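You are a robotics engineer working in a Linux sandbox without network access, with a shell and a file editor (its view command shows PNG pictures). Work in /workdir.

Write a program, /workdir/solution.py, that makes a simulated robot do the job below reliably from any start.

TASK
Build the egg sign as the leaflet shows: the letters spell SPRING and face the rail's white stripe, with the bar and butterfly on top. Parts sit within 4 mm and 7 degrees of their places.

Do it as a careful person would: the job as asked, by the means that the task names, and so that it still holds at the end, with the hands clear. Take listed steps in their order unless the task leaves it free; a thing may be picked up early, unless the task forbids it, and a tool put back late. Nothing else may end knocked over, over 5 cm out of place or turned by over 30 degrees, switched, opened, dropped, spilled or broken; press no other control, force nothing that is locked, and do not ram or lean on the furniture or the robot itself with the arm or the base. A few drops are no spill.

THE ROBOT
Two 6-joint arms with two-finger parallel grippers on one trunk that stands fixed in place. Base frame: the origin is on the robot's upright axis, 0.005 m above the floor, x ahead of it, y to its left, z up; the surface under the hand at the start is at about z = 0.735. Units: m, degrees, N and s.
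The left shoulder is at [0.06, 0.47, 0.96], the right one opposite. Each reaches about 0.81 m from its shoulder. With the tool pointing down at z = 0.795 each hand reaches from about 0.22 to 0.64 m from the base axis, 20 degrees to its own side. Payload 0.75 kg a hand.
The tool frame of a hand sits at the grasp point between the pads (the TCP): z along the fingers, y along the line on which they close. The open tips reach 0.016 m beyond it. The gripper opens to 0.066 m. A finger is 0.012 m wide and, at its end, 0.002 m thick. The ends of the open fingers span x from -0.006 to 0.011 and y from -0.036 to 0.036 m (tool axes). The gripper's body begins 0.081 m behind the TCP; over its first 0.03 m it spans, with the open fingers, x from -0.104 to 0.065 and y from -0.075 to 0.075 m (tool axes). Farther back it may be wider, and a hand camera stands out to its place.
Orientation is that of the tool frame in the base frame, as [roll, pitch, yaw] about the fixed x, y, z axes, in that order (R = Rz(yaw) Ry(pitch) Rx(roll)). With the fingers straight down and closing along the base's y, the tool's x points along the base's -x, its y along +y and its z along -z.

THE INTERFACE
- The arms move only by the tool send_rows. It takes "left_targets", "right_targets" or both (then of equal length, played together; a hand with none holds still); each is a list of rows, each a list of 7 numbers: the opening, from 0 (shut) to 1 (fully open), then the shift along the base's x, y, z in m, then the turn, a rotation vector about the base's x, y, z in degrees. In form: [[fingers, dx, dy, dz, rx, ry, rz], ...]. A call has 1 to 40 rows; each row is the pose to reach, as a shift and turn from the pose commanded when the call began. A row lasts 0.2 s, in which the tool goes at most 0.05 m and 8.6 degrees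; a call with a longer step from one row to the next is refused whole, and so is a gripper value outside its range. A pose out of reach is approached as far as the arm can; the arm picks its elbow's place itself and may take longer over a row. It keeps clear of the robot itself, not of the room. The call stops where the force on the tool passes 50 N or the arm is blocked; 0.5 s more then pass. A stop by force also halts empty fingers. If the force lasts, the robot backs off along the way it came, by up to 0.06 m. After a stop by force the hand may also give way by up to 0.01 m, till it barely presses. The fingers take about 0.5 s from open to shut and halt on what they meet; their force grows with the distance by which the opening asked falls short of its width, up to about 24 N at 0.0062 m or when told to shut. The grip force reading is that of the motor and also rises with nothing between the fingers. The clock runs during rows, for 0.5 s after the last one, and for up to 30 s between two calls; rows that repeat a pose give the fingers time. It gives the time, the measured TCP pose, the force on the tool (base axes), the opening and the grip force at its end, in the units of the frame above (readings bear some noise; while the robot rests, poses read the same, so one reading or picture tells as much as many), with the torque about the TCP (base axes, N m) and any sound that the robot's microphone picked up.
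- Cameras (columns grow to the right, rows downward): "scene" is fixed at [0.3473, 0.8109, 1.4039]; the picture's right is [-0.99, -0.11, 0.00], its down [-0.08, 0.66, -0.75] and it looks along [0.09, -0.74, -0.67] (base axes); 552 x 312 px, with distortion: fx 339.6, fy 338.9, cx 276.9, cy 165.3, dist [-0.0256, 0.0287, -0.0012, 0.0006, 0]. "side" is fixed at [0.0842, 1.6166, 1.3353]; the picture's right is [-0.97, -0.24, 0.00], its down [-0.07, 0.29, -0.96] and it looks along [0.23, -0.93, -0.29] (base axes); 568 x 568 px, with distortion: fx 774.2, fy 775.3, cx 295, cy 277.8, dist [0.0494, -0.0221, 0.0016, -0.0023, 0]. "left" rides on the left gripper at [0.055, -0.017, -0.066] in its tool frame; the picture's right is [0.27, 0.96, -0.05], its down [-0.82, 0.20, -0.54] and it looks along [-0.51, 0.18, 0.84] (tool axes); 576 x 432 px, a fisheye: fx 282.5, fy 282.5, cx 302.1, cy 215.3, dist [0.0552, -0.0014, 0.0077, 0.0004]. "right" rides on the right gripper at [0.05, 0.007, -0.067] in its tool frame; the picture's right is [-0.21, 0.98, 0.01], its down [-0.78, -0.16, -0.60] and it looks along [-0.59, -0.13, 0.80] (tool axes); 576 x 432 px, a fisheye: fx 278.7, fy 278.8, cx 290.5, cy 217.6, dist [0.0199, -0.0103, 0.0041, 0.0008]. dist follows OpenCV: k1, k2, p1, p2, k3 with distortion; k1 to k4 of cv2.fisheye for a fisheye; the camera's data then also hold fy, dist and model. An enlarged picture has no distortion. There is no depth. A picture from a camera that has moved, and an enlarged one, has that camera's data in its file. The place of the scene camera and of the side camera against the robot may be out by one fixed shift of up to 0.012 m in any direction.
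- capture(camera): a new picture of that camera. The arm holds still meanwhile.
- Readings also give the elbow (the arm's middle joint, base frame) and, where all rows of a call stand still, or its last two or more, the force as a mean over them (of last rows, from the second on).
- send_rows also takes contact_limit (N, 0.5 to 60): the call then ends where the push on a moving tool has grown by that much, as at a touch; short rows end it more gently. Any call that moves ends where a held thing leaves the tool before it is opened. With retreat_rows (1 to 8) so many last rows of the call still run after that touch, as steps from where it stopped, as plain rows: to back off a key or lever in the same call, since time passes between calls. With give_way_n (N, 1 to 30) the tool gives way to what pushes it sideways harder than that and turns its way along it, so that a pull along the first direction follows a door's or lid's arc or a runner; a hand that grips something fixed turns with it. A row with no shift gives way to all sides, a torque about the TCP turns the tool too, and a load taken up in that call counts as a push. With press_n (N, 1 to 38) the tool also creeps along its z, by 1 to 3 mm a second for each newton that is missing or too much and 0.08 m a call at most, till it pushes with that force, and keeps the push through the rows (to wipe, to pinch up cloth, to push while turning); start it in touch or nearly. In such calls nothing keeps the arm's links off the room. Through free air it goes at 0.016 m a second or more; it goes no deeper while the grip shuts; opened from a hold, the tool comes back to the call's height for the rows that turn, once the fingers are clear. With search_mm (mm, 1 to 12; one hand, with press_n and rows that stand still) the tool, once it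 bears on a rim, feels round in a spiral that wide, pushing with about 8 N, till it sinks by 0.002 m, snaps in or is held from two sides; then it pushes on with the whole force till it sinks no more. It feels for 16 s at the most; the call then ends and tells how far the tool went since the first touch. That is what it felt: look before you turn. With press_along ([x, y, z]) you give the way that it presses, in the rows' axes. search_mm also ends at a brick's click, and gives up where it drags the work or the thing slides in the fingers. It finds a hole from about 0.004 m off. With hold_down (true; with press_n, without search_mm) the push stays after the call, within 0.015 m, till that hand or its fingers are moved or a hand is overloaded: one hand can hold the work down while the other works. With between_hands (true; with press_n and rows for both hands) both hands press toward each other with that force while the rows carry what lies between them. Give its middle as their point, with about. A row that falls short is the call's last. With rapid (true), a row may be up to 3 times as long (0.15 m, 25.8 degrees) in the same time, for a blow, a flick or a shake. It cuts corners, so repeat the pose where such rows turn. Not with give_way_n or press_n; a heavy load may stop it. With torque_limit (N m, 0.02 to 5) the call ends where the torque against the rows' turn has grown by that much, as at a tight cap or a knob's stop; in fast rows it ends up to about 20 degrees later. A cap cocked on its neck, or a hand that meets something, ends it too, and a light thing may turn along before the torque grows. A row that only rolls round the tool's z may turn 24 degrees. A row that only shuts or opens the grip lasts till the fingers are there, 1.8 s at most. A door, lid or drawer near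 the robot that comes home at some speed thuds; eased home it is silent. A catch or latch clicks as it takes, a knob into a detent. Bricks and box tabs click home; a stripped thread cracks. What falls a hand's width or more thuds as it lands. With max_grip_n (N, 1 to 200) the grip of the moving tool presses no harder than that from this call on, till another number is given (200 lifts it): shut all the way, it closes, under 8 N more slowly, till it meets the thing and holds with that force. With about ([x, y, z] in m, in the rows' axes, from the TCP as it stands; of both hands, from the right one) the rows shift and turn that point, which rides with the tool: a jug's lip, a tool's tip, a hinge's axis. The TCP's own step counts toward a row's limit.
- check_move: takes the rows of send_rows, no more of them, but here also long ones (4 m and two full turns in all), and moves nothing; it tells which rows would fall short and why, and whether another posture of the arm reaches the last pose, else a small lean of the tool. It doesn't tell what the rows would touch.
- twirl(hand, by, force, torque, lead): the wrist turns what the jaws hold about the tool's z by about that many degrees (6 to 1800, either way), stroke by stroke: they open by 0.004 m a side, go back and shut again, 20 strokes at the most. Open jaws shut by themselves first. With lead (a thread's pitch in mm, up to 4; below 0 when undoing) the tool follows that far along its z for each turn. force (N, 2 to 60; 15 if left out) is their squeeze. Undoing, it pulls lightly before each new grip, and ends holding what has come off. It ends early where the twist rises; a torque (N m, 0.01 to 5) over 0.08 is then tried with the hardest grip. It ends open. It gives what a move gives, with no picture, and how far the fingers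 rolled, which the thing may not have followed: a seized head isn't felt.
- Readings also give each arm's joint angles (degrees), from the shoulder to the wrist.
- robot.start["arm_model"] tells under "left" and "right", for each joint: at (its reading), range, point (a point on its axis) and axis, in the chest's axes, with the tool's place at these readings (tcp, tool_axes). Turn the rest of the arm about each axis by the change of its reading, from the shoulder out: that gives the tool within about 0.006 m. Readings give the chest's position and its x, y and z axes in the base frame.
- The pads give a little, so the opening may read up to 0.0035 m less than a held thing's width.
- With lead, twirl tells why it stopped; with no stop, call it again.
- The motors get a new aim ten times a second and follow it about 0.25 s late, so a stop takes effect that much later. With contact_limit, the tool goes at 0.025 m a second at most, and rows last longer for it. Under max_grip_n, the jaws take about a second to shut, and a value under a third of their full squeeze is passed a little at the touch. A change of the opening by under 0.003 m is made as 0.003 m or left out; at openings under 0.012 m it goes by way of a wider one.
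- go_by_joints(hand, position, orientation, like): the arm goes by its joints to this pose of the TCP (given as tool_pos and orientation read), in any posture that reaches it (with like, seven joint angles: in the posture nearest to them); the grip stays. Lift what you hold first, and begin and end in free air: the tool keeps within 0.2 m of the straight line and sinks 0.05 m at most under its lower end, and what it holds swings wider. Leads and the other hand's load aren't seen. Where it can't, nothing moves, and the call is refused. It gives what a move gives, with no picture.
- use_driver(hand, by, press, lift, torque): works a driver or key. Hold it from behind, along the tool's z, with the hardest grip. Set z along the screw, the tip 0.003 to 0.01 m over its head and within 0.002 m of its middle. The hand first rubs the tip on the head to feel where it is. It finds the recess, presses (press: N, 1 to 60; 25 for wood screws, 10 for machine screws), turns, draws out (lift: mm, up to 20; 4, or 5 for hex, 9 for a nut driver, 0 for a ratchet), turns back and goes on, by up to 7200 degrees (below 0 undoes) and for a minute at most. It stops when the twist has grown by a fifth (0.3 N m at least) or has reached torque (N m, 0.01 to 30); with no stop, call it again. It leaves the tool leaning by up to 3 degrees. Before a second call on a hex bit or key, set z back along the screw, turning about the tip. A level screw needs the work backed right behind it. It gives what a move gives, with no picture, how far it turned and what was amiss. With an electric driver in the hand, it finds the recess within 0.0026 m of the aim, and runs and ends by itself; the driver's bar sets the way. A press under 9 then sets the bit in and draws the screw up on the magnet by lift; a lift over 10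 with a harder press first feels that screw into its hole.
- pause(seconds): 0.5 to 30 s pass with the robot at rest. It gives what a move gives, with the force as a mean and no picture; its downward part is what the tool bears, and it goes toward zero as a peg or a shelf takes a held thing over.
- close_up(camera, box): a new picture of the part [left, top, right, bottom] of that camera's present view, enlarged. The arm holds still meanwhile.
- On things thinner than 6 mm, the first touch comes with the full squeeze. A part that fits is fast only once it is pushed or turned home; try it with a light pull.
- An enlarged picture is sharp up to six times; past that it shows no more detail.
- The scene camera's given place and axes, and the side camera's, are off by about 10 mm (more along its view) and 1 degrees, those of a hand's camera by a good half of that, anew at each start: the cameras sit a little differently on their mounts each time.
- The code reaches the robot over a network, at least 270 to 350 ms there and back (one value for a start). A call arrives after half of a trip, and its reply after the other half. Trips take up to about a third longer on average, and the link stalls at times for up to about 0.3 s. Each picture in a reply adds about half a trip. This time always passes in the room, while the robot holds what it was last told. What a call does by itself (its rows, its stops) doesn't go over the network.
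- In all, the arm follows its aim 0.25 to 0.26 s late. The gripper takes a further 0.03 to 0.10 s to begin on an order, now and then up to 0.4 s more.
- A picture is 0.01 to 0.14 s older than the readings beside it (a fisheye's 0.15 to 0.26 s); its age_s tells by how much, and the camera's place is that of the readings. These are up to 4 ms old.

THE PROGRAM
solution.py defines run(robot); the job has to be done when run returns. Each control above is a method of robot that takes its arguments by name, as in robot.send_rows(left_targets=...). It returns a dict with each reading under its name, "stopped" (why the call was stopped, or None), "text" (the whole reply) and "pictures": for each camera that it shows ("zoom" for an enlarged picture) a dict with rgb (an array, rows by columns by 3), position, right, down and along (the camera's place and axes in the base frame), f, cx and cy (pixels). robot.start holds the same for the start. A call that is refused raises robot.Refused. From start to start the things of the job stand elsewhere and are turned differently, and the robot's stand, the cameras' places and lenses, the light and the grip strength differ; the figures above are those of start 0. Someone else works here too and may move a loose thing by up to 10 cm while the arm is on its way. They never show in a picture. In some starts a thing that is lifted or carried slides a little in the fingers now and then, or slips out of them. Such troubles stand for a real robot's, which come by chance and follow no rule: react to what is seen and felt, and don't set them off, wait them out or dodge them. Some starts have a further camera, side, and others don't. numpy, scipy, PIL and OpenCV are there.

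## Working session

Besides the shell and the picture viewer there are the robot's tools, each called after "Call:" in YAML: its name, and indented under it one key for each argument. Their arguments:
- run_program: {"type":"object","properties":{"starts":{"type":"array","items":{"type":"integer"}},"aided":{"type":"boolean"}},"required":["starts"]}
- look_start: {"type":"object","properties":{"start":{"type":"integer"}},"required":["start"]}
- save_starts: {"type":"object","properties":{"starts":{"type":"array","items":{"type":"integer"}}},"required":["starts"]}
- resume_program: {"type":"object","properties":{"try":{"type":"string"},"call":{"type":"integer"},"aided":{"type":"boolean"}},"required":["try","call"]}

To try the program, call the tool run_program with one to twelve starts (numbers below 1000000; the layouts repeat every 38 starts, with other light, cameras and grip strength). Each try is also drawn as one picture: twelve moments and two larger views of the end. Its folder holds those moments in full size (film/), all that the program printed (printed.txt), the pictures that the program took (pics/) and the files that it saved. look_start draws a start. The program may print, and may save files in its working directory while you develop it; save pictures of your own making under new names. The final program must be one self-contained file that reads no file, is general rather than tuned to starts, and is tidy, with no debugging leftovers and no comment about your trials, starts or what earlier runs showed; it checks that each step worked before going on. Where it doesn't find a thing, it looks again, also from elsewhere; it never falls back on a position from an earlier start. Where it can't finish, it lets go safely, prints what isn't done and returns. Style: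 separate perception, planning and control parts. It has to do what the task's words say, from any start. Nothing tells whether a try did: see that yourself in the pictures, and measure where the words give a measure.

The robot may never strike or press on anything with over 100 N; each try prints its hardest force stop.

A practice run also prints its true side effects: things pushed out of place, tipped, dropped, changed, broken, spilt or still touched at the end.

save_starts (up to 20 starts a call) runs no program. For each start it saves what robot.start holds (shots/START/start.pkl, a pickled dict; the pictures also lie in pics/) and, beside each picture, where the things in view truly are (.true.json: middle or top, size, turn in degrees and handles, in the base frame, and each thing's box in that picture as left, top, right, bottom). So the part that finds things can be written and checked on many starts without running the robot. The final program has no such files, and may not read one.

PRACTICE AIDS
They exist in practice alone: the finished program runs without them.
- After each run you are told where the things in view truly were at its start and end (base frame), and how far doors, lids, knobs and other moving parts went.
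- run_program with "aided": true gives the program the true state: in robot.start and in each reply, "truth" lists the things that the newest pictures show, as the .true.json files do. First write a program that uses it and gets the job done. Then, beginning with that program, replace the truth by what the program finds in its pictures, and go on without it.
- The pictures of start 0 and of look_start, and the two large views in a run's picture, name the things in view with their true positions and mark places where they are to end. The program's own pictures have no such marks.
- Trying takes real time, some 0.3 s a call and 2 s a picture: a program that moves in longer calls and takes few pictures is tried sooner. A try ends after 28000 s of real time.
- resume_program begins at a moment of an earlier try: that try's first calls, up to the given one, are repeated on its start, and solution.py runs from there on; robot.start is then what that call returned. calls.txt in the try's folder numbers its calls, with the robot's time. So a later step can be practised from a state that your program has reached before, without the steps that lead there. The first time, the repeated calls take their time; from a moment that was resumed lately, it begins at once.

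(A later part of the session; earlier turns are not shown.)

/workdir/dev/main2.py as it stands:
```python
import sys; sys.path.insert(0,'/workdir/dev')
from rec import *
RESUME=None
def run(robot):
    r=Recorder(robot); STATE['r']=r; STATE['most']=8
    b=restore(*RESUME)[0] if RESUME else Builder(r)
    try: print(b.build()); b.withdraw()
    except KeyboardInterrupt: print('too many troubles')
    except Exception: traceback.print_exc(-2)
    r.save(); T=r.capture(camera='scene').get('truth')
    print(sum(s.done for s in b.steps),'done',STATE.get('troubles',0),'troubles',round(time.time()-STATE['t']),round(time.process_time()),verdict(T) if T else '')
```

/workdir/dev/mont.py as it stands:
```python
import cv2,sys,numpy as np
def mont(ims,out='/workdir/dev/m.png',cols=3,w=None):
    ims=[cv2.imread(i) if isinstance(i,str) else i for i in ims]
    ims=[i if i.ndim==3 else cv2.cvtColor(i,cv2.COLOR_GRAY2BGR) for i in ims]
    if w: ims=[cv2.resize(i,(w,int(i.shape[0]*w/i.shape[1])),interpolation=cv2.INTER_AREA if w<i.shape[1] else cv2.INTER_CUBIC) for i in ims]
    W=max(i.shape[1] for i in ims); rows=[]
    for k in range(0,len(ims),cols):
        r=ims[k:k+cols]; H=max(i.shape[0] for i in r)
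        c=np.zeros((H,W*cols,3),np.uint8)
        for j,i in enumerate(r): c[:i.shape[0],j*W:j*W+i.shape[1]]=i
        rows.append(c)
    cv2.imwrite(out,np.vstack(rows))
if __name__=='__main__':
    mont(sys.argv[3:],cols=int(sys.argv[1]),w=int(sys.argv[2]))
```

Call:
run_program:
  starts: [206,207,208,209,210,211,212,213,217,229,235,239]

```text
start 206: the program ran to its end; ended at 864 s after 496 calls; force stops 0; side effects: none; picture: runs/032_start206/film.png
truly, at the start (base frame, m): slotted sign rail middle [0.391, 0.058, 0.751], turned -73.0 degrees; top bar middle [0.433, 0.393, 0.755], turned -15.0 degrees; wooden butterfly middle [0.512, 0.276, 0.786], turned 94.0 degrees; beaded spindle middle [0.328, 0.282, 0.811], turned 50.0 degrees; beaded spindle middle [0.416, 0.279, 0.811], turned 161.0 degrees; letter egg middle [0.406, -0.299, 0.783], turned 101.0 degrees; letter egg middle [0.507, -0.207, 0.783], turned -79.0 degrees; letter egg middle [0.42, -0.37, 0.783], turned 101.0 degrees; letter egg middle [0.52, -0.277, 0.783], turned 101.0 degrees; letter egg middle [0.393, -0.229, 0.783], turned -79.0 degrees; letter egg middle [0.534, -0.348, 0.783], turned 101.0 degrees; spindle board middle [0.436, 0.312, 0.754], turned -92.0 degrees; letter board middle [0.473, -0.286, 0.751], turned -79.0 degrees
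truly, at the end (base frame, m): slotted sign rail middle [0.391, 0.058, 0.751], turned -73.0 degrees; top bar middle [0.391, 0.057, 0.855], turned -73.0 degrees; wooden butterfly middle [0.391, 0.056, 0.88], turned 107.0 degrees; beaded spindle middle [0.348, 0.202, 0.806], turned 66.0 degrees; beaded spindle middle [0.434, -0.087, 0.806], turned -179.0 degrees; letter egg middle [0.358, 0.167, 0.784], turned -74.0 degrees; letter egg middle [0.371, 0.124, 0.784], turned -74.0 degrees; letter egg middle [0.384, 0.079, 0.784], turned -73.0 degrees; letter egg middle [0.397, 0.036, 0.784], turned -73.0 degrees; letter egg middle [0.41, -0.007, 0.784], turned -73.0 degrees; letter egg middle [0.423, -0.051, 0.784], turned -74.0 degrees; spindle board middle [0.436, 0.312, 0.754], turned -92.0 degrees; spray bottle middle [0.589, -0.559, 0.873], turned 48.0 degrees
The egg sign is built.

start 207: the program ran to its end; ended at 938 s after 560 calls; force stops 0; side effects: none; picture: runs/032_start207/film.png
truly, at the start (base frame, m): slotted sign rail middle [0.478, 0.015, 0.744], turned -29.0 degrees; top bar middle [0.397, 0.306, 0.746], turned 101.0 degrees; wooden butterfly middle [0.441, 0.333, 0.778], turned -86.0 degrees; beaded spindle middle [0.265, 0.31, 0.802], turned -75.0 degrees; beaded spindle middle [0.348, 0.321, 0.802], turned -116.0 degrees; letter egg middle [0.454, -0.262, 0.774], turned 120.0 degrees; letter egg middle [0.323, -0.251, 0.774], turned -63.0 degrees; letter egg middle [0.423, -0.201, 0.774], turned 117.0 degrees; letter egg middle [0.354, -0.313, 0.774], turned -63.0 degrees; letter egg middle [0.485, -0.324, 0.774], turned -63.0 degrees; letter egg middle [0.385, -0.374, 0.774], turned 117.0 degrees; letter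 board middle [0.413, -0.283, 0.743], turned -63.0 degrees; spindle board middle [0.363, 0.356, 0.746], turned -82.0 degrees
truly, at the end (base frame, m): slotted sign rail middle [0.424, -0.02, 0.744], turned -36.0 degrees; top bar middle [0.424, -0.02, 0.844], turned -37.0 degrees; wooden butterfly middle [0.423, -0.02, 0.868], turned -36.0 degrees; beaded spindle middle [0.541, -0.106, 0.797], turned 58.0 degrees; beaded spindle middle [0.307, 0.066, 0.797], turned -73.0 degrees; letter egg middle [0.336, 0.045, 0.775], turned -35.0 degrees; letter egg middle [0.371, 0.019, 0.775], turned -37.0 degrees; letter egg middle [0.407, -0.007, 0.775], turned -37.0 degrees; letter egg middle [0.441, -0.032, 0.775], turned -36.0 degrees; letter egg middle [0.477, -0.059, 0.775], turned -37.0 degrees; letter egg middle [0.512, -0.085, 0.775], turned -37.0 degrees; spindle board middle [0.363, 0.356, 0.746], turned -82.0 degrees; spray bottle middle [0.569, -0.549, 0.867], turned -85.0 degrees; letter board middle [0.412, -0.284, 0.743], turned -63.0 degrees
Setback: the bar did not find its way in.
The egg sign is built.

start 208: the program ran to its end; ended at 934 s after 540 calls; force stops 0; side effects: none; picture: runs/032_start208/film.png
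truly, at the start (base frame, m): slotted sign rail middle [0.511, 0.111, 0.758], turned -118.0 degrees; top bar middle [0.502, 0.425, 0.768], turned -136.0 degrees; wooden butterfly middle [0.612, 0.404, 0.794], turned -54.0 degrees; beaded spindle middle [0.461, 0.294, 0.819], turned 172.0 degrees; beaded spindle middle [0.532, 0.346, 0.819], turned 121.0 degrees; letter egg middle [0.559, -0.16, 0.79], turned -77.0 degrees; letter egg middle [0.48, -0.33, 0.79], turned 104.0 degrees; letter egg middle [0.444, -0.189, 0.79], turned 104.0 degrees; letter egg middle [0.462, -0.259, 0.79], turned 104.0 degrees; letter egg middle [0.594, -0.302, 0.79], turned -76.0 degrees; letter egg middle [0.577, -0.231, 0.79], turned 104.0 degrees; letter board middle [0.529, -0.243, 0.757], turned -76.0 degrees; spindle board middle [0.528, 0.386, 0.76], turned -54.0 degrees
truly, at the end (base frame, m): slotted sign rail middle [0.404, 0.042, 0.758], turned -97.0 degrees; top bar middle [0.404, 0.042, 0.864], turned -97.0 degrees; wooden butterfly middle [0.404, 0.042, 0.889], turned -96.0 degrees; beaded spindle middle [0.386, -0.111, 0.814], turned 144.0 degrees; beaded spindle middle [0.423, 0.195, 0.814], turned 74.0 degrees; letter egg middle [0.418, 0.157, 0.791], turned -97.0 degrees; letter egg middle [0.413, 0.111, 0.791], turned -97.0 degrees; letter egg middle [0.407, 0.065, 0.791], turned -97.0 degrees; letter egg middle [0.402, 0.019, 0.791], turned -97.0 degrees; letter egg middle [0.395, -0.027, 0.791], turned -97.0 degrees; letter egg middle [0.39, -0.073, 0.791], turned -98.0 degrees; spray bottle middle [0.514, -0.534, 0.88], turned -53.0 degrees
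The egg sign is built.

start 209: the program ran to its end; ended at 949 s after 534 calls; force stops 0; side effects: none; picture: runs/032_start209/film.png
truly, at the start (base frame, m): slotted sign rail middle [0.581, 0.01, 0.76], turned -42.0 degrees; top bar middle [0.556, 0.34, 0.77], turned -1.0 degrees; wooden butterfly middle [0.649, 0.262, 0.798], turned 93.0 degrees; beaded spindle middle [0.451, 0.265, 0.824], turned -72.0 degrees; beaded spindle middle [0.545, 0.263, 0.824], turned -103.0 degrees; letter egg middle [0.61, -0.423, 0.794], turned 89.0 degrees; letter egg middle [0.487, -0.267, 0.794], turned 89.0 degrees; letter egg middle [0.486, -0.344, 0.794], turned -91.0 degrees; letter egg middle [0.612, -0.269, 0.794], turned 92.0 degrees; letter egg middle [0.485, -0.421, 0.794], turned 93.0 degrees; letter egg middle [0.611, -0.346, 0.794], turned -91.0 degrees; letter board middle [0.559, -0.345, 0.759], turned -91.0 degrees
truly, at the end (base frame, m): slotted sign rail middle [0.428, -0.03, 0.76], turned -82.0 degrees; top bar middle [0.429, -0.03, 0.872], turned -82.0 degrees; wooden butterfly middle [0.429, -0.03, 0.899], turned 99.0 degrees; beaded spindle middle [0.405, 0.13, 0.819], turned -64.0 degrees; beaded spindle middle [0.452, -0.191, 0.819], turned -94.0 degrees; letter egg middle [0.411, 0.091, 0.795], turned -82.0 degrees; letter egg middle [0.418, 0.043, 0.795], turned -82.0 degrees; letter egg middle [0.425, -0.006, 0.795], turned -81.0 degrees; letter egg middle [0.432, -0.055, 0.795], turned -82.0 degrees; letter egg middle [0.439, -0.103, 0.795], turned -82.0 degrees; letter egg middle [0.446, -0.151, 0.795], turned -82.0 degrees; spray bottle middle [0.519, 0.536, 0.881], turned -34.0 degrees
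The egg sign is built.

start 210: the program ran to its end; ended at 890 s after 520 calls; force stops 0; side effects: none; picture: runs/032_start210/film.png
truly, at the start (base frame, m): slotted sign rail middle [0.568, -0.058, 0.757], turned -180.0 degrees; top bar middle [0.452, 0.34, 0.763], turned 14.0 degrees; wooden butterfly middle [0.563, 0.305, 0.792], turned -61.0 degrees; beaded spindle middle [0.401, 0.217, 0.817], turned 177.0 degrees; beaded spindle middle [0.478, 0.259, 0.817], turned -23.0 degrees; letter egg middle [0.564, -0.333, 0.788], turned 109.0 degrees; letter egg middle [0.454, -0.371, 0.788], turned 109.0 degrees; letter egg middle [0.407, -0.235, 0.788], turned 110.0 degrees; letter egg middle [0.517, -0.197, 0.788], turned 109.0 degrees; letter egg middle [0.541, -0.265, 0.788], turned 109.0 degrees; letter egg middle [0.431, -0.303, 0.788], turned 109.0 degrees; letter board middle [0.495, -0.281, 0.756], turned -71.0 degrees; spindle board middle [0.478, 0.298, 0.759], turned -61.0 degrees
truly, at the end (base frame, m): slotted sign rail middle [0.424, -0.009, 0.757], turned -127.0 degrees; top bar middle [0.424, -0.009, 0.861], turned 53.0 degrees; wooden butterfly middle [0.423, -0.009, 0.886], turned -127.0 degrees; beaded spindle middle [0.514, 0.113, 0.812], turned 126.0 degrees; beaded spindle middle [0.334, -0.13, 0.812], turned -52.0 degrees; letter egg middle [0.492, 0.083, 0.789], turned -126.0 degrees; letter egg middle [0.465, 0.047, 0.789], turned -127.0 degrees; letter egg middle [0.438, 0.009, 0.789], turned -127.0 degrees; letter egg middle [0.411, -0.027, 0.789], turned -127.0 degrees; letter egg middle [0.384, -0.063, 0.789], turned -127.0 degrees; letter egg middle [0.357, -0.1, 0.789], turned -127.0 degrees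; spray bottle middle [0.549, 0.575, 0.879], turned -102.0 degrees
The egg sign is built.

start 211: the program ran to its end; ended at 1008 s after 600 calls; force stops 0; side effects: none; picture: runs/032_start211/film.png
truly, at the start (base frame, m): slotted sign rail middle [0.553, 0.151, 0.751], turned 179.0 degrees; top bar middle [0.498, 0.373, 0.758], turned 26.0 degrees; wooden butterfly middle [0.612, 0.304, 0.789], turned 97.0 degrees; beaded spindle middle [0.411, 0.279, 0.817], turned -143.0 degrees; beaded spindle middle [0.506, 0.291, 0.817], turned -47.0 degrees; letter egg middle [0.609, -0.355, 0.785], turned -86.0 degrees; letter egg middle [0.603, -0.276, 0.785], turned 94.0 degrees; letter egg middle [0.598, -0.197, 0.785], turned -86.0 degrees; letter egg middle [0.47, -0.206, 0.785], turned -86.0 degrees; letter egg middle [0.481, -0.364, 0.785], turned -86.0 degrees; letter egg middle [0.476, -0.285, 0.785], turned 94.0 degrees; spray bottle middle [0.506, 0.633, 0.872], turned -114.0 degrees; letter board middle [0.55, -0.28, 0.75], turned -86.0 degrees
truly, at the end (base frame, m): slotted sign rail middle [0.442, 0.034, 0.751], turned -97.0 degrees; top bar middle [0.442, 0.033, 0.866], turned 82.0 degrees; wooden butterfly middle [0.442, 0.033, 0.893], turned 83.0 degrees; beaded spindle middle [0.42, -0.131, 0.811], turned -148.0 degrees; beaded spindle middle [0.464, 0.199, 0.811], turned -60.0 degrees; letter egg middle [0.458, 0.159, 0.786], turned -98.0 degrees; letter egg middle [0.452, 0.109, 0.786], turned -97.0 degrees; letter egg middle [0.445, 0.059, 0.786], turned -98.0 degrees; letter egg middle [0.439, 0.009, 0.786], turned -98.0 degrees; letter egg middle [0.432, -0.04, 0.786], turned -98.0 degrees; letter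 egg middle [0.426, -0.09, 0.786], turned -98.0 degrees; spray bottle middle [0.506, 0.633, 0.872], turned -114.0 degrees
The egg sign is built.

start 212: the program ran to its end; ended at 1242 s after 671 calls; force stops 0; side effects: none; picture: runs/032_start212/film.png
truly, at the start (base frame, m): slotted sign rail middle [0.637, 0.085, 0.756], turned -156.0 degrees; top bar middle [0.628, 0.358, 0.766], turned 164.0 degrees; wooden butterfly middle [0.692, 0.282, 0.794], turned -93.0 degrees; beaded spindle middle [0.495, 0.294, 0.82], turned -16.0 degrees; beaded spindle middle [0.588, 0.288, 0.82], turned -98.0 degrees; letter egg middle [0.596, -0.253, 0.79], turned 91.0 degrees; letter egg middle [0.595, -0.176, 0.79], turned -89.0 degrees; letter egg middle [0.473, -0.331, 0.79], turned 91.0 degrees; letter egg middle [0.472, -0.255, 0.79], turned -89.0 degrees; letter egg middle [0.47, -0.178, 0.79], turned -89.0 degrees; letter egg middle [0.597, -0.329, 0.79], turned -89.0 degrees; spray bottle middle [0.529, 0.568, 0.877], turned -11.0 degrees; letter board middle [0.544, -0.254, 0.755], turned -89.0 degrees
truly, at the end (base frame, m): slotted sign rail middle [0.475, 0.049, 0.756], turned -106.0 degrees; top bar middle [0.474, 0.049, 0.868], turned 74.0 degrees; wooden butterfly middle [0.474, 0.049, 0.894], turned -106.0 degrees; beaded spindle middle [0.518, 0.205, 0.815], turned -31.0 degrees; beaded spindle middle [0.431, -0.107, 0.815], turned -75.0 degrees; letter egg middle [0.507, 0.167, 0.791], turned -106.0 degrees; letter egg middle [0.495, 0.12, 0.791], turned -106.0 degrees; letter egg middle [0.481, 0.073, 0.791], turned -105.0 degrees; letter egg middle [0.468, 0.026, 0.791], turned -105.0 degrees; letter egg middle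 [0.455, -0.021, 0.791], turned -106.0 degrees; letter egg middle [0.441, -0.068, 0.791], turned -106.0 degrees; spray bottle middle [0.529, 0.568, 0.877], turned -11.0 degrees
Setback: the right arm was stopped: stopped in row 9 (right hand): the held thing left the tool; the commanded pose is now the measured one.
Setback: lost sight of the rail.
Setback: the right arm was stopped: stopped in row 10 (right hand): the held thing left the tool; the commanded pose is now the measured one.
Setback: lost sight of the rail.
Setback: the right arm was stopped: stopped in row 8 (right hand): the held thing left the tool; the commanded pose is now the measured one.
Setback: lost sight of the rail.
The egg sign is built.

start 213: the program ran to its end; ended at 875 s after 521 calls; force stops 0; side effects: none; picture: runs/032_start213/film.png
truly, at the start (base frame, m): slotted sign rail middle [0.549, 0.056, 0.755], turned -9.0 degrees; top bar middle [0.515, 0.316, 0.765], turned 173.0 degrees; wooden butterfly middle [0.584, 0.25, 0.791], turned 82.0 degrees; beaded spindle middle [0.397, 0.277, 0.817], turned -106.0 degrees; beaded spindle middle [0.486, 0.264, 0.817], turned -166.0 degrees; letter egg middle [0.534, -0.278, 0.787], turned 115.0 degrees; letter egg middle [0.457, -0.395, 0.787], turned 115.0 degrees; letter egg middle [0.395, -0.262, 0.787], turned 115.0 degrees; letter egg middle [0.503, -0.211, 0.787], turned -65.0 degrees; letter egg middle [0.426, -0.328, 0.787], turned -65.0 degrees; letter egg middle [0.566, -0.345, 0.787], turned 115.0 degrees; letter board middle [0.489, -0.299, 0.755], turned -65.0 degrees; spindle board middle [0.51, 0.296, 0.758], turned -98.0 degrees
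truly, at the end (base frame, m): slotted sign rail middle [0.379, -0.017, 0.755], turned -75.0 degrees; top bar middle [0.38, -0.017, 0.862], turned -75.0 degrees; wooden butterfly middle [0.381, -0.017, 0.888], turned 105.0 degrees; beaded spindle middle [0.421, -0.167, 0.812], turned -114.0 degrees; beaded spindle middle [0.339, 0.132, 0.812], turned -144.0 degrees; letter egg middle [0.349, 0.096, 0.788], turned -75.0 degrees; letter egg middle [0.361, 0.051, 0.788], turned -75.0 degrees; letter egg middle [0.373, 0.006, 0.788], turned -74.0 degrees; letter egg middle [0.386, -0.04, 0.788], turned -75.0 degrees; letter egg middle [0.398, -0.085, 0.788], turned -75.0 degrees; letter egg middle [0.411, -0.13, 0.788], turned -75.0 degrees
The egg sign is built.

start 217: the program ran to its end; ended at 1081 s after 630 calls; force stops 0; side effects: none; picture: runs/032_start217/film.png
truly, at the start (base frame, m): slotted sign rail middle [0.574, 0.075, 0.756], turned -32.0 degrees; top bar middle [0.544, 0.439, 0.765], turned 12.0 degrees; wooden butterfly middle [0.642, 0.369, 0.791], turned 100.0 degrees; beaded spindle middle [0.458, 0.337, 0.816], turned -132.0 degrees; beaded spindle middle [0.545, 0.352, 0.816], turned -159.0 degrees; letter egg middle [0.489, -0.271, 0.788], turned 112.0 degrees; letter egg middle [0.517, -0.338, 0.788], turned 112.0 degrees; letter egg middle [0.571, -0.159, 0.788], turned -68.0 degrees; letter egg middle [0.462, -0.204, 0.788], turned 114.0 degrees; letter egg middle [0.626, -0.294, 0.788], turned 112.0 degrees; letter egg middle [0.599, -0.227, 0.788], turned 112.0 degrees; letter board middle [0.553, -0.245, 0.755], turned -68.0 degrees
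truly, at the end (base frame, m): slotted sign rail middle [0.43, 0.021, 0.756], turned -96.0 degrees; top bar middle [0.43, 0.02, 0.862], turned -96.0 degrees; wooden butterfly middle [0.43, 0.02, 0.886], turned 84.0 degrees; beaded spindle middle [0.446, 0.173, 0.812], turned -145.0 degrees; beaded spindle middle [0.415, -0.131, 0.812], turned -158.0 degrees; letter egg middle [0.442, 0.136, 0.789], turned -96.0 degrees; letter egg middle [0.437, 0.09, 0.789], turned -96.0 degrees; letter egg middle [0.432, 0.044, 0.789], turned -96.0 degrees; letter egg middle [0.428, -0.002, 0.789], turned -96.0 degrees; letter egg middle [0.423, -0.047, 0.789], turned -96.0 degrees; letter egg middle [0.418, -0.094, 0.789], turned -96.0 degrees
The egg sign is built.

start 229: the program ran to its end; ended at 944 s after 522 calls; force stops 0; side effects: none; picture: runs/032_start229/film.png
truly, at the start (base frame, m): slotted sign rail middle [0.486, -0.044, 0.753], turned 152.0 degrees; top bar middle [0.452, 0.276, 0.763], turned -6.0 degrees; wooden butterfly middle [0.526, 0.192, 0.79], turned 84.0 degrees; beaded spindle middle [0.331, 0.213, 0.817], turned -117.0 degrees; beaded spindle middle [0.423, 0.203, 0.817], turned -132.0 degrees; letter egg middle [0.356, -0.258, 0.786], turned -88.0 degrees; letter egg middle [0.359, -0.334, 0.786], turned -88.0 degrees; letter egg middle [0.362, -0.41, 0.786], turned -88.0 degrees; letter egg middle [0.48, -0.253, 0.786], turned -88.0 degrees; letter egg middle [0.485, -0.406, 0.786], turned -88.0 degrees; letter egg middle [0.483, -0.329, 0.786], turned -88.0 degrees; spindle board middle [0.447, 0.237, 0.755], turned -96.0 degrees; letter board middle [0.431, -0.331, 0.752], turned -88.0 degrees
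truly, at the end (base frame, m): slotted sign rail middle [0.485, -0.047, 0.753], turned 152.0 degrees; top bar middle [0.485, -0.047, 0.864], turned 152.0 degrees; wooden butterfly middle [0.485, -0.046, 0.89], turned 152.0 degrees; beaded spindle middle [0.343, 0.029, 0.811], turned 162.0 degrees; beaded spindle middle [0.626, -0.123, 0.811], turned 39.0 degrees; letter egg middle [0.591, -0.104, 0.787], turned 152.0 degrees; letter egg middle [0.549, -0.081, 0.787], turned 152.0 degrees; letter egg middle [0.506, -0.058, 0.787], turned 152.0 degrees; letter egg middle [0.464, -0.035, 0.787], turned 152.0 degrees; letter egg middle [0.421, -0.012, 0.787], turned 151.0 degrees; letter egg middle [0.378, 0.01, 0.787], turned 152.0 degrees; letter board middle [0.43, -0.331, 0.752], turned -88.0 degrees
The egg sign is built.

start 235: the program ran to its end; ended at 902 s after 523 calls; force stops 0; side effects: none; picture: runs/032_start235/film.png
truly, at the start (base frame, m): slotted sign rail middle [0.431, -0.113, 0.753], turned 126.0 degrees; top bar middle [0.523, 0.243, 0.763], turned 180.0 degrees; wooden butterfly middle [0.61, 0.141, 0.792], turned 88.0 degrees; beaded spindle middle [0.407, 0.148, 0.819], turned 57.0 degrees; beaded spindle middle [0.503, 0.145, 0.819], turned -176.0 degrees; letter egg middle [0.355, -0.525, 0.788], turned -82.0 degrees; letter egg middle [0.459, -0.35, 0.788], turned 97.0 degrees; letter egg middle [0.482, -0.506, 0.788], turned 98.0 degrees; letter egg middle [0.332, -0.368, 0.788], turned 98.0 degrees; letter egg middle [0.343, -0.447, 0.788], turned 98.0 degrees; letter egg middle [0.47, -0.428, 0.788], turned -82.0 degrees; spindle board middle [0.525, 0.181, 0.755], turned -92.0 degrees; letter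 board middle [0.417, -0.436, 0.752], turned -82.0 degrees
truly, at the end (base frame, m): slotted sign rail middle [0.454, 0.013, 0.753], turned 171.0 degrees; top bar middle [0.454, 0.013, 0.868], turned 171.0 degrees; wooden butterfly middle [0.455, 0.012, 0.895], turned 171.0 degrees; beaded spindle middle [0.29, 0.039, 0.814], turned -49.0 degrees; beaded spindle middle [0.619, -0.013, 0.814], turned -124.0 degrees; letter egg middle [0.578, -0.007, 0.789], turned 171.0 degrees; letter egg middle [0.528, 0.001, 0.789], turned 171.0 degrees; letter egg middle [0.479, 0.008, 0.789], turned 172.0 degrees; letter egg middle [0.43, 0.017, 0.789], turned 172.0 degrees; letter egg middle [0.38, 0.025, 0.789], turned 170.0 degrees; letter egg middle [0.33, 0.033, 0.789], turned 172.0 degrees; letter board middle [0.415, -0.436, 0.752], turned -82.0 degrees
The egg sign is built.

start 239: the program ran to its end; ended at 901 s after 535 calls; force stops 0; side effects: none; picture: runs/032_start239/film.png
truly, at the start (base frame, m): slotted sign rail middle [0.376, 0.088, 0.757], turned -54.0 degrees; top bar middle [0.56, 0.295, 0.758], turned -87.0 degrees; wooden butterfly middle [0.501, 0.325, 0.79], turned -95.0 degrees; beaded spindle middle [0.325, 0.339, 0.814], turned -107.0 degrees; beaded spindle middle [0.409, 0.332, 0.814], turned -2.0 degrees; letter egg middle [0.478, -0.216, 0.787], turned 100.0 degrees; letter egg middle [0.466, -0.148, 0.787], turned -80.0 degrees; letter egg middle [0.49, -0.284, 0.787], turned -80.0 degrees; letter egg middle [0.38, -0.304, 0.787], turned 100.0 degrees; letter egg middle [0.356, -0.168, 0.787], turned 100.0 degrees; letter egg middle [0.368, -0.236, 0.787], turned 100.0 degrees; letter board middle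 [0.432, -0.225, 0.756], turned -80.0 degrees; spindle board middle [0.43, 0.363, 0.759], turned -95.0 degrees
truly, at the end (base frame, m): slotted sign rail middle [0.307, 0.039, 0.757], turned -82.0 degrees; top bar middle [0.306, 0.039, 0.857], turned 98.0 degrees; wooden butterfly middle [0.306, 0.039, 0.881], turned -82.0 degrees; beaded spindle middle [0.327, -0.105, 0.81], turned -81.0 degrees; beaded spindle middle [0.286, 0.183, 0.81], turned 11.0 degrees; letter egg middle [0.291, 0.148, 0.788], turned -82.0 degrees; letter egg middle [0.297, 0.104, 0.788], turned -83.0 degrees; letter egg middle [0.304, 0.061, 0.788], turned -83.0 degrees; letter egg middle [0.31, 0.018, 0.788], turned -81.0 degrees; letter egg middle [0.316, -0.026, 0.788], turned -83.0 degrees; letter egg middle [0.322, -0.069, 0.788], turned -82.0 degrees; spindle board middle [0.434, 0.363, 0.759], turned -94.0 degrees
Setback: lost sight of the rail.
The egg sign is built.
```

```bash
cd /workdir/dev && cat > ends.py <<'E'
import glob,sys,cv2
from mont import mont
ims=[]
for d in sorted(glob.glob('/workdir/runs/%s*'%sys.argv[1])):
    P=sorted(glob.glob(d+'/pics/*.png')); w=[p for p in P if 'zoom' not in p][-1]
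    im=cv2.imread(w); cv2.putText(im,d.split('start')[1],(5,30),0,1,(0,0,255),2); ims.append(im)
mont(ims,cols=3,w=576)
E
python ends.py 032; ls ../runs/032_start212/pics | wc -l;  ls ../runs/032_start212/pics | tail -8; sed -n 40,110p ../runs/032_start212/calls.txt | tr '\n' ';'
```

```text
642
725_left.json
725_left.png
726_zoom.json
726_zoom.png
727_zoom.json
727_zoom.png
728_zoom.json
728_zoom.png
40 108.3 s close_up;41 114.8 s send_rows;42 116.5 s send_rows;43 116.9 s capture;44 119.6 s send_rows;45 120.0 s capture;46 120.6 s close_up;47 123.3 s send_rows;48 124.8 s send_rows;49 126.3 s send_rows;50 128.6 s send_rows;51 130.3 s send_rows;52 133.2 s send_rows;53 134.6 s send_rows;54 136.2 s send_rows;55 138.8 s send_rows;56 141.4 s send_rows;57 145.3 s send_rows;58 146.4 s go_by_joints;59 148.1 s send_rows;60 148.5 s capture;61 152.2 s send_rows;62 157.5 s send_rows;63 162.0 s send_rows;64 162.4 s capture;65 167.8 s send_rows;66 168.2 s capture;67 176.8 s send_rows;68 182.3 s send_rows;69 184.0 s send_rows;70 184.4 s capture;71 187.1 s send_rows;72 187.5 s capture;73 188.0 s close_up;74 189.9 s send_rows;75 191.4 s send_rows;76 193.7 s send_rows;77 195.3 s send_rows;78 197.7 s send_rows;79 199.3 s send_rows;80 202.7 s send_rows;81 203.9 s send_rows;82 205.6 s send_rows;83 208.2 s send_rows;84 210.3 s send_rows;85 214.2 s send_rows;86 215.3 s go_by_joints;87 217.0 s send_rows;88 217.3 s capture;89 220.4 s send_rows;90 225.7 s send_rows;91 230.2 s send_rows;92 230.6 s capture;93 236.2 s send_rows;94 236.6 s capture;95 245.7 s send_rows;96 247.4 s send_rows;97 247.9 s capture;98 250.4 s send_rows;99 250.9 s capture;100 251.4 s close_up;101 253.3 s send_rows;102 254.9 s send_rows;103 257.2 s send_rows;104 258.7 s send_rows;105 260.2 s send_rows;106 262.4 s send_rows;107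 264.2 s send_rows;108 267.0 s send_rows;109 268.4 s send_rows;110 270.2 s send_rows;
```

View /workdir/dev/m.png

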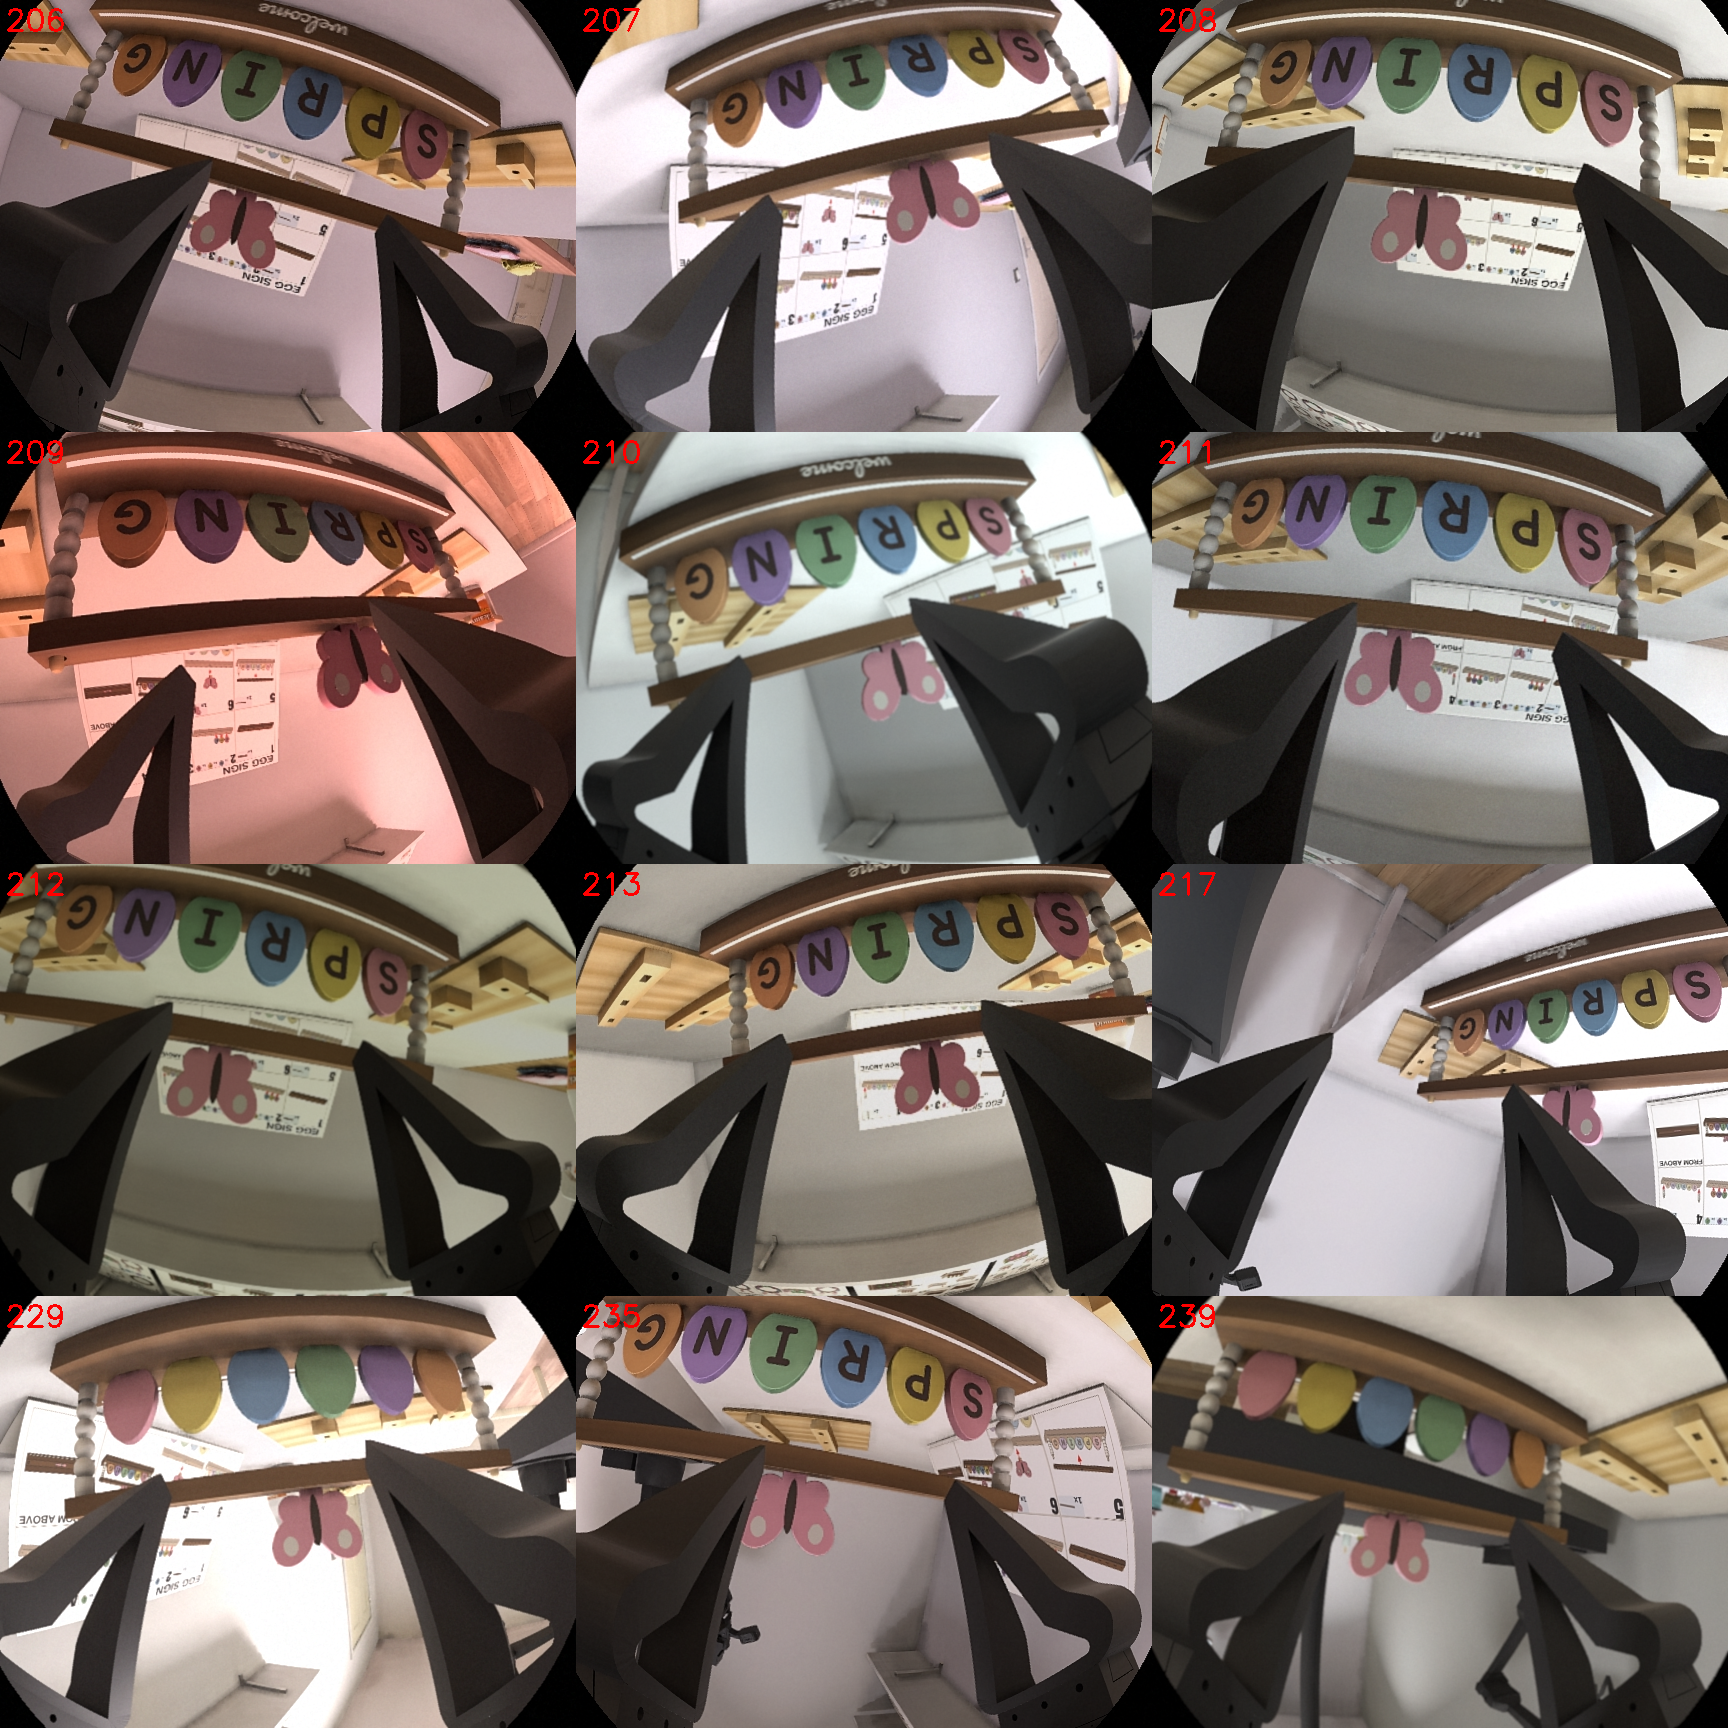

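```bash
cd /workdir && cp dev/main2.py solution.py
```

```text
(no output)
```

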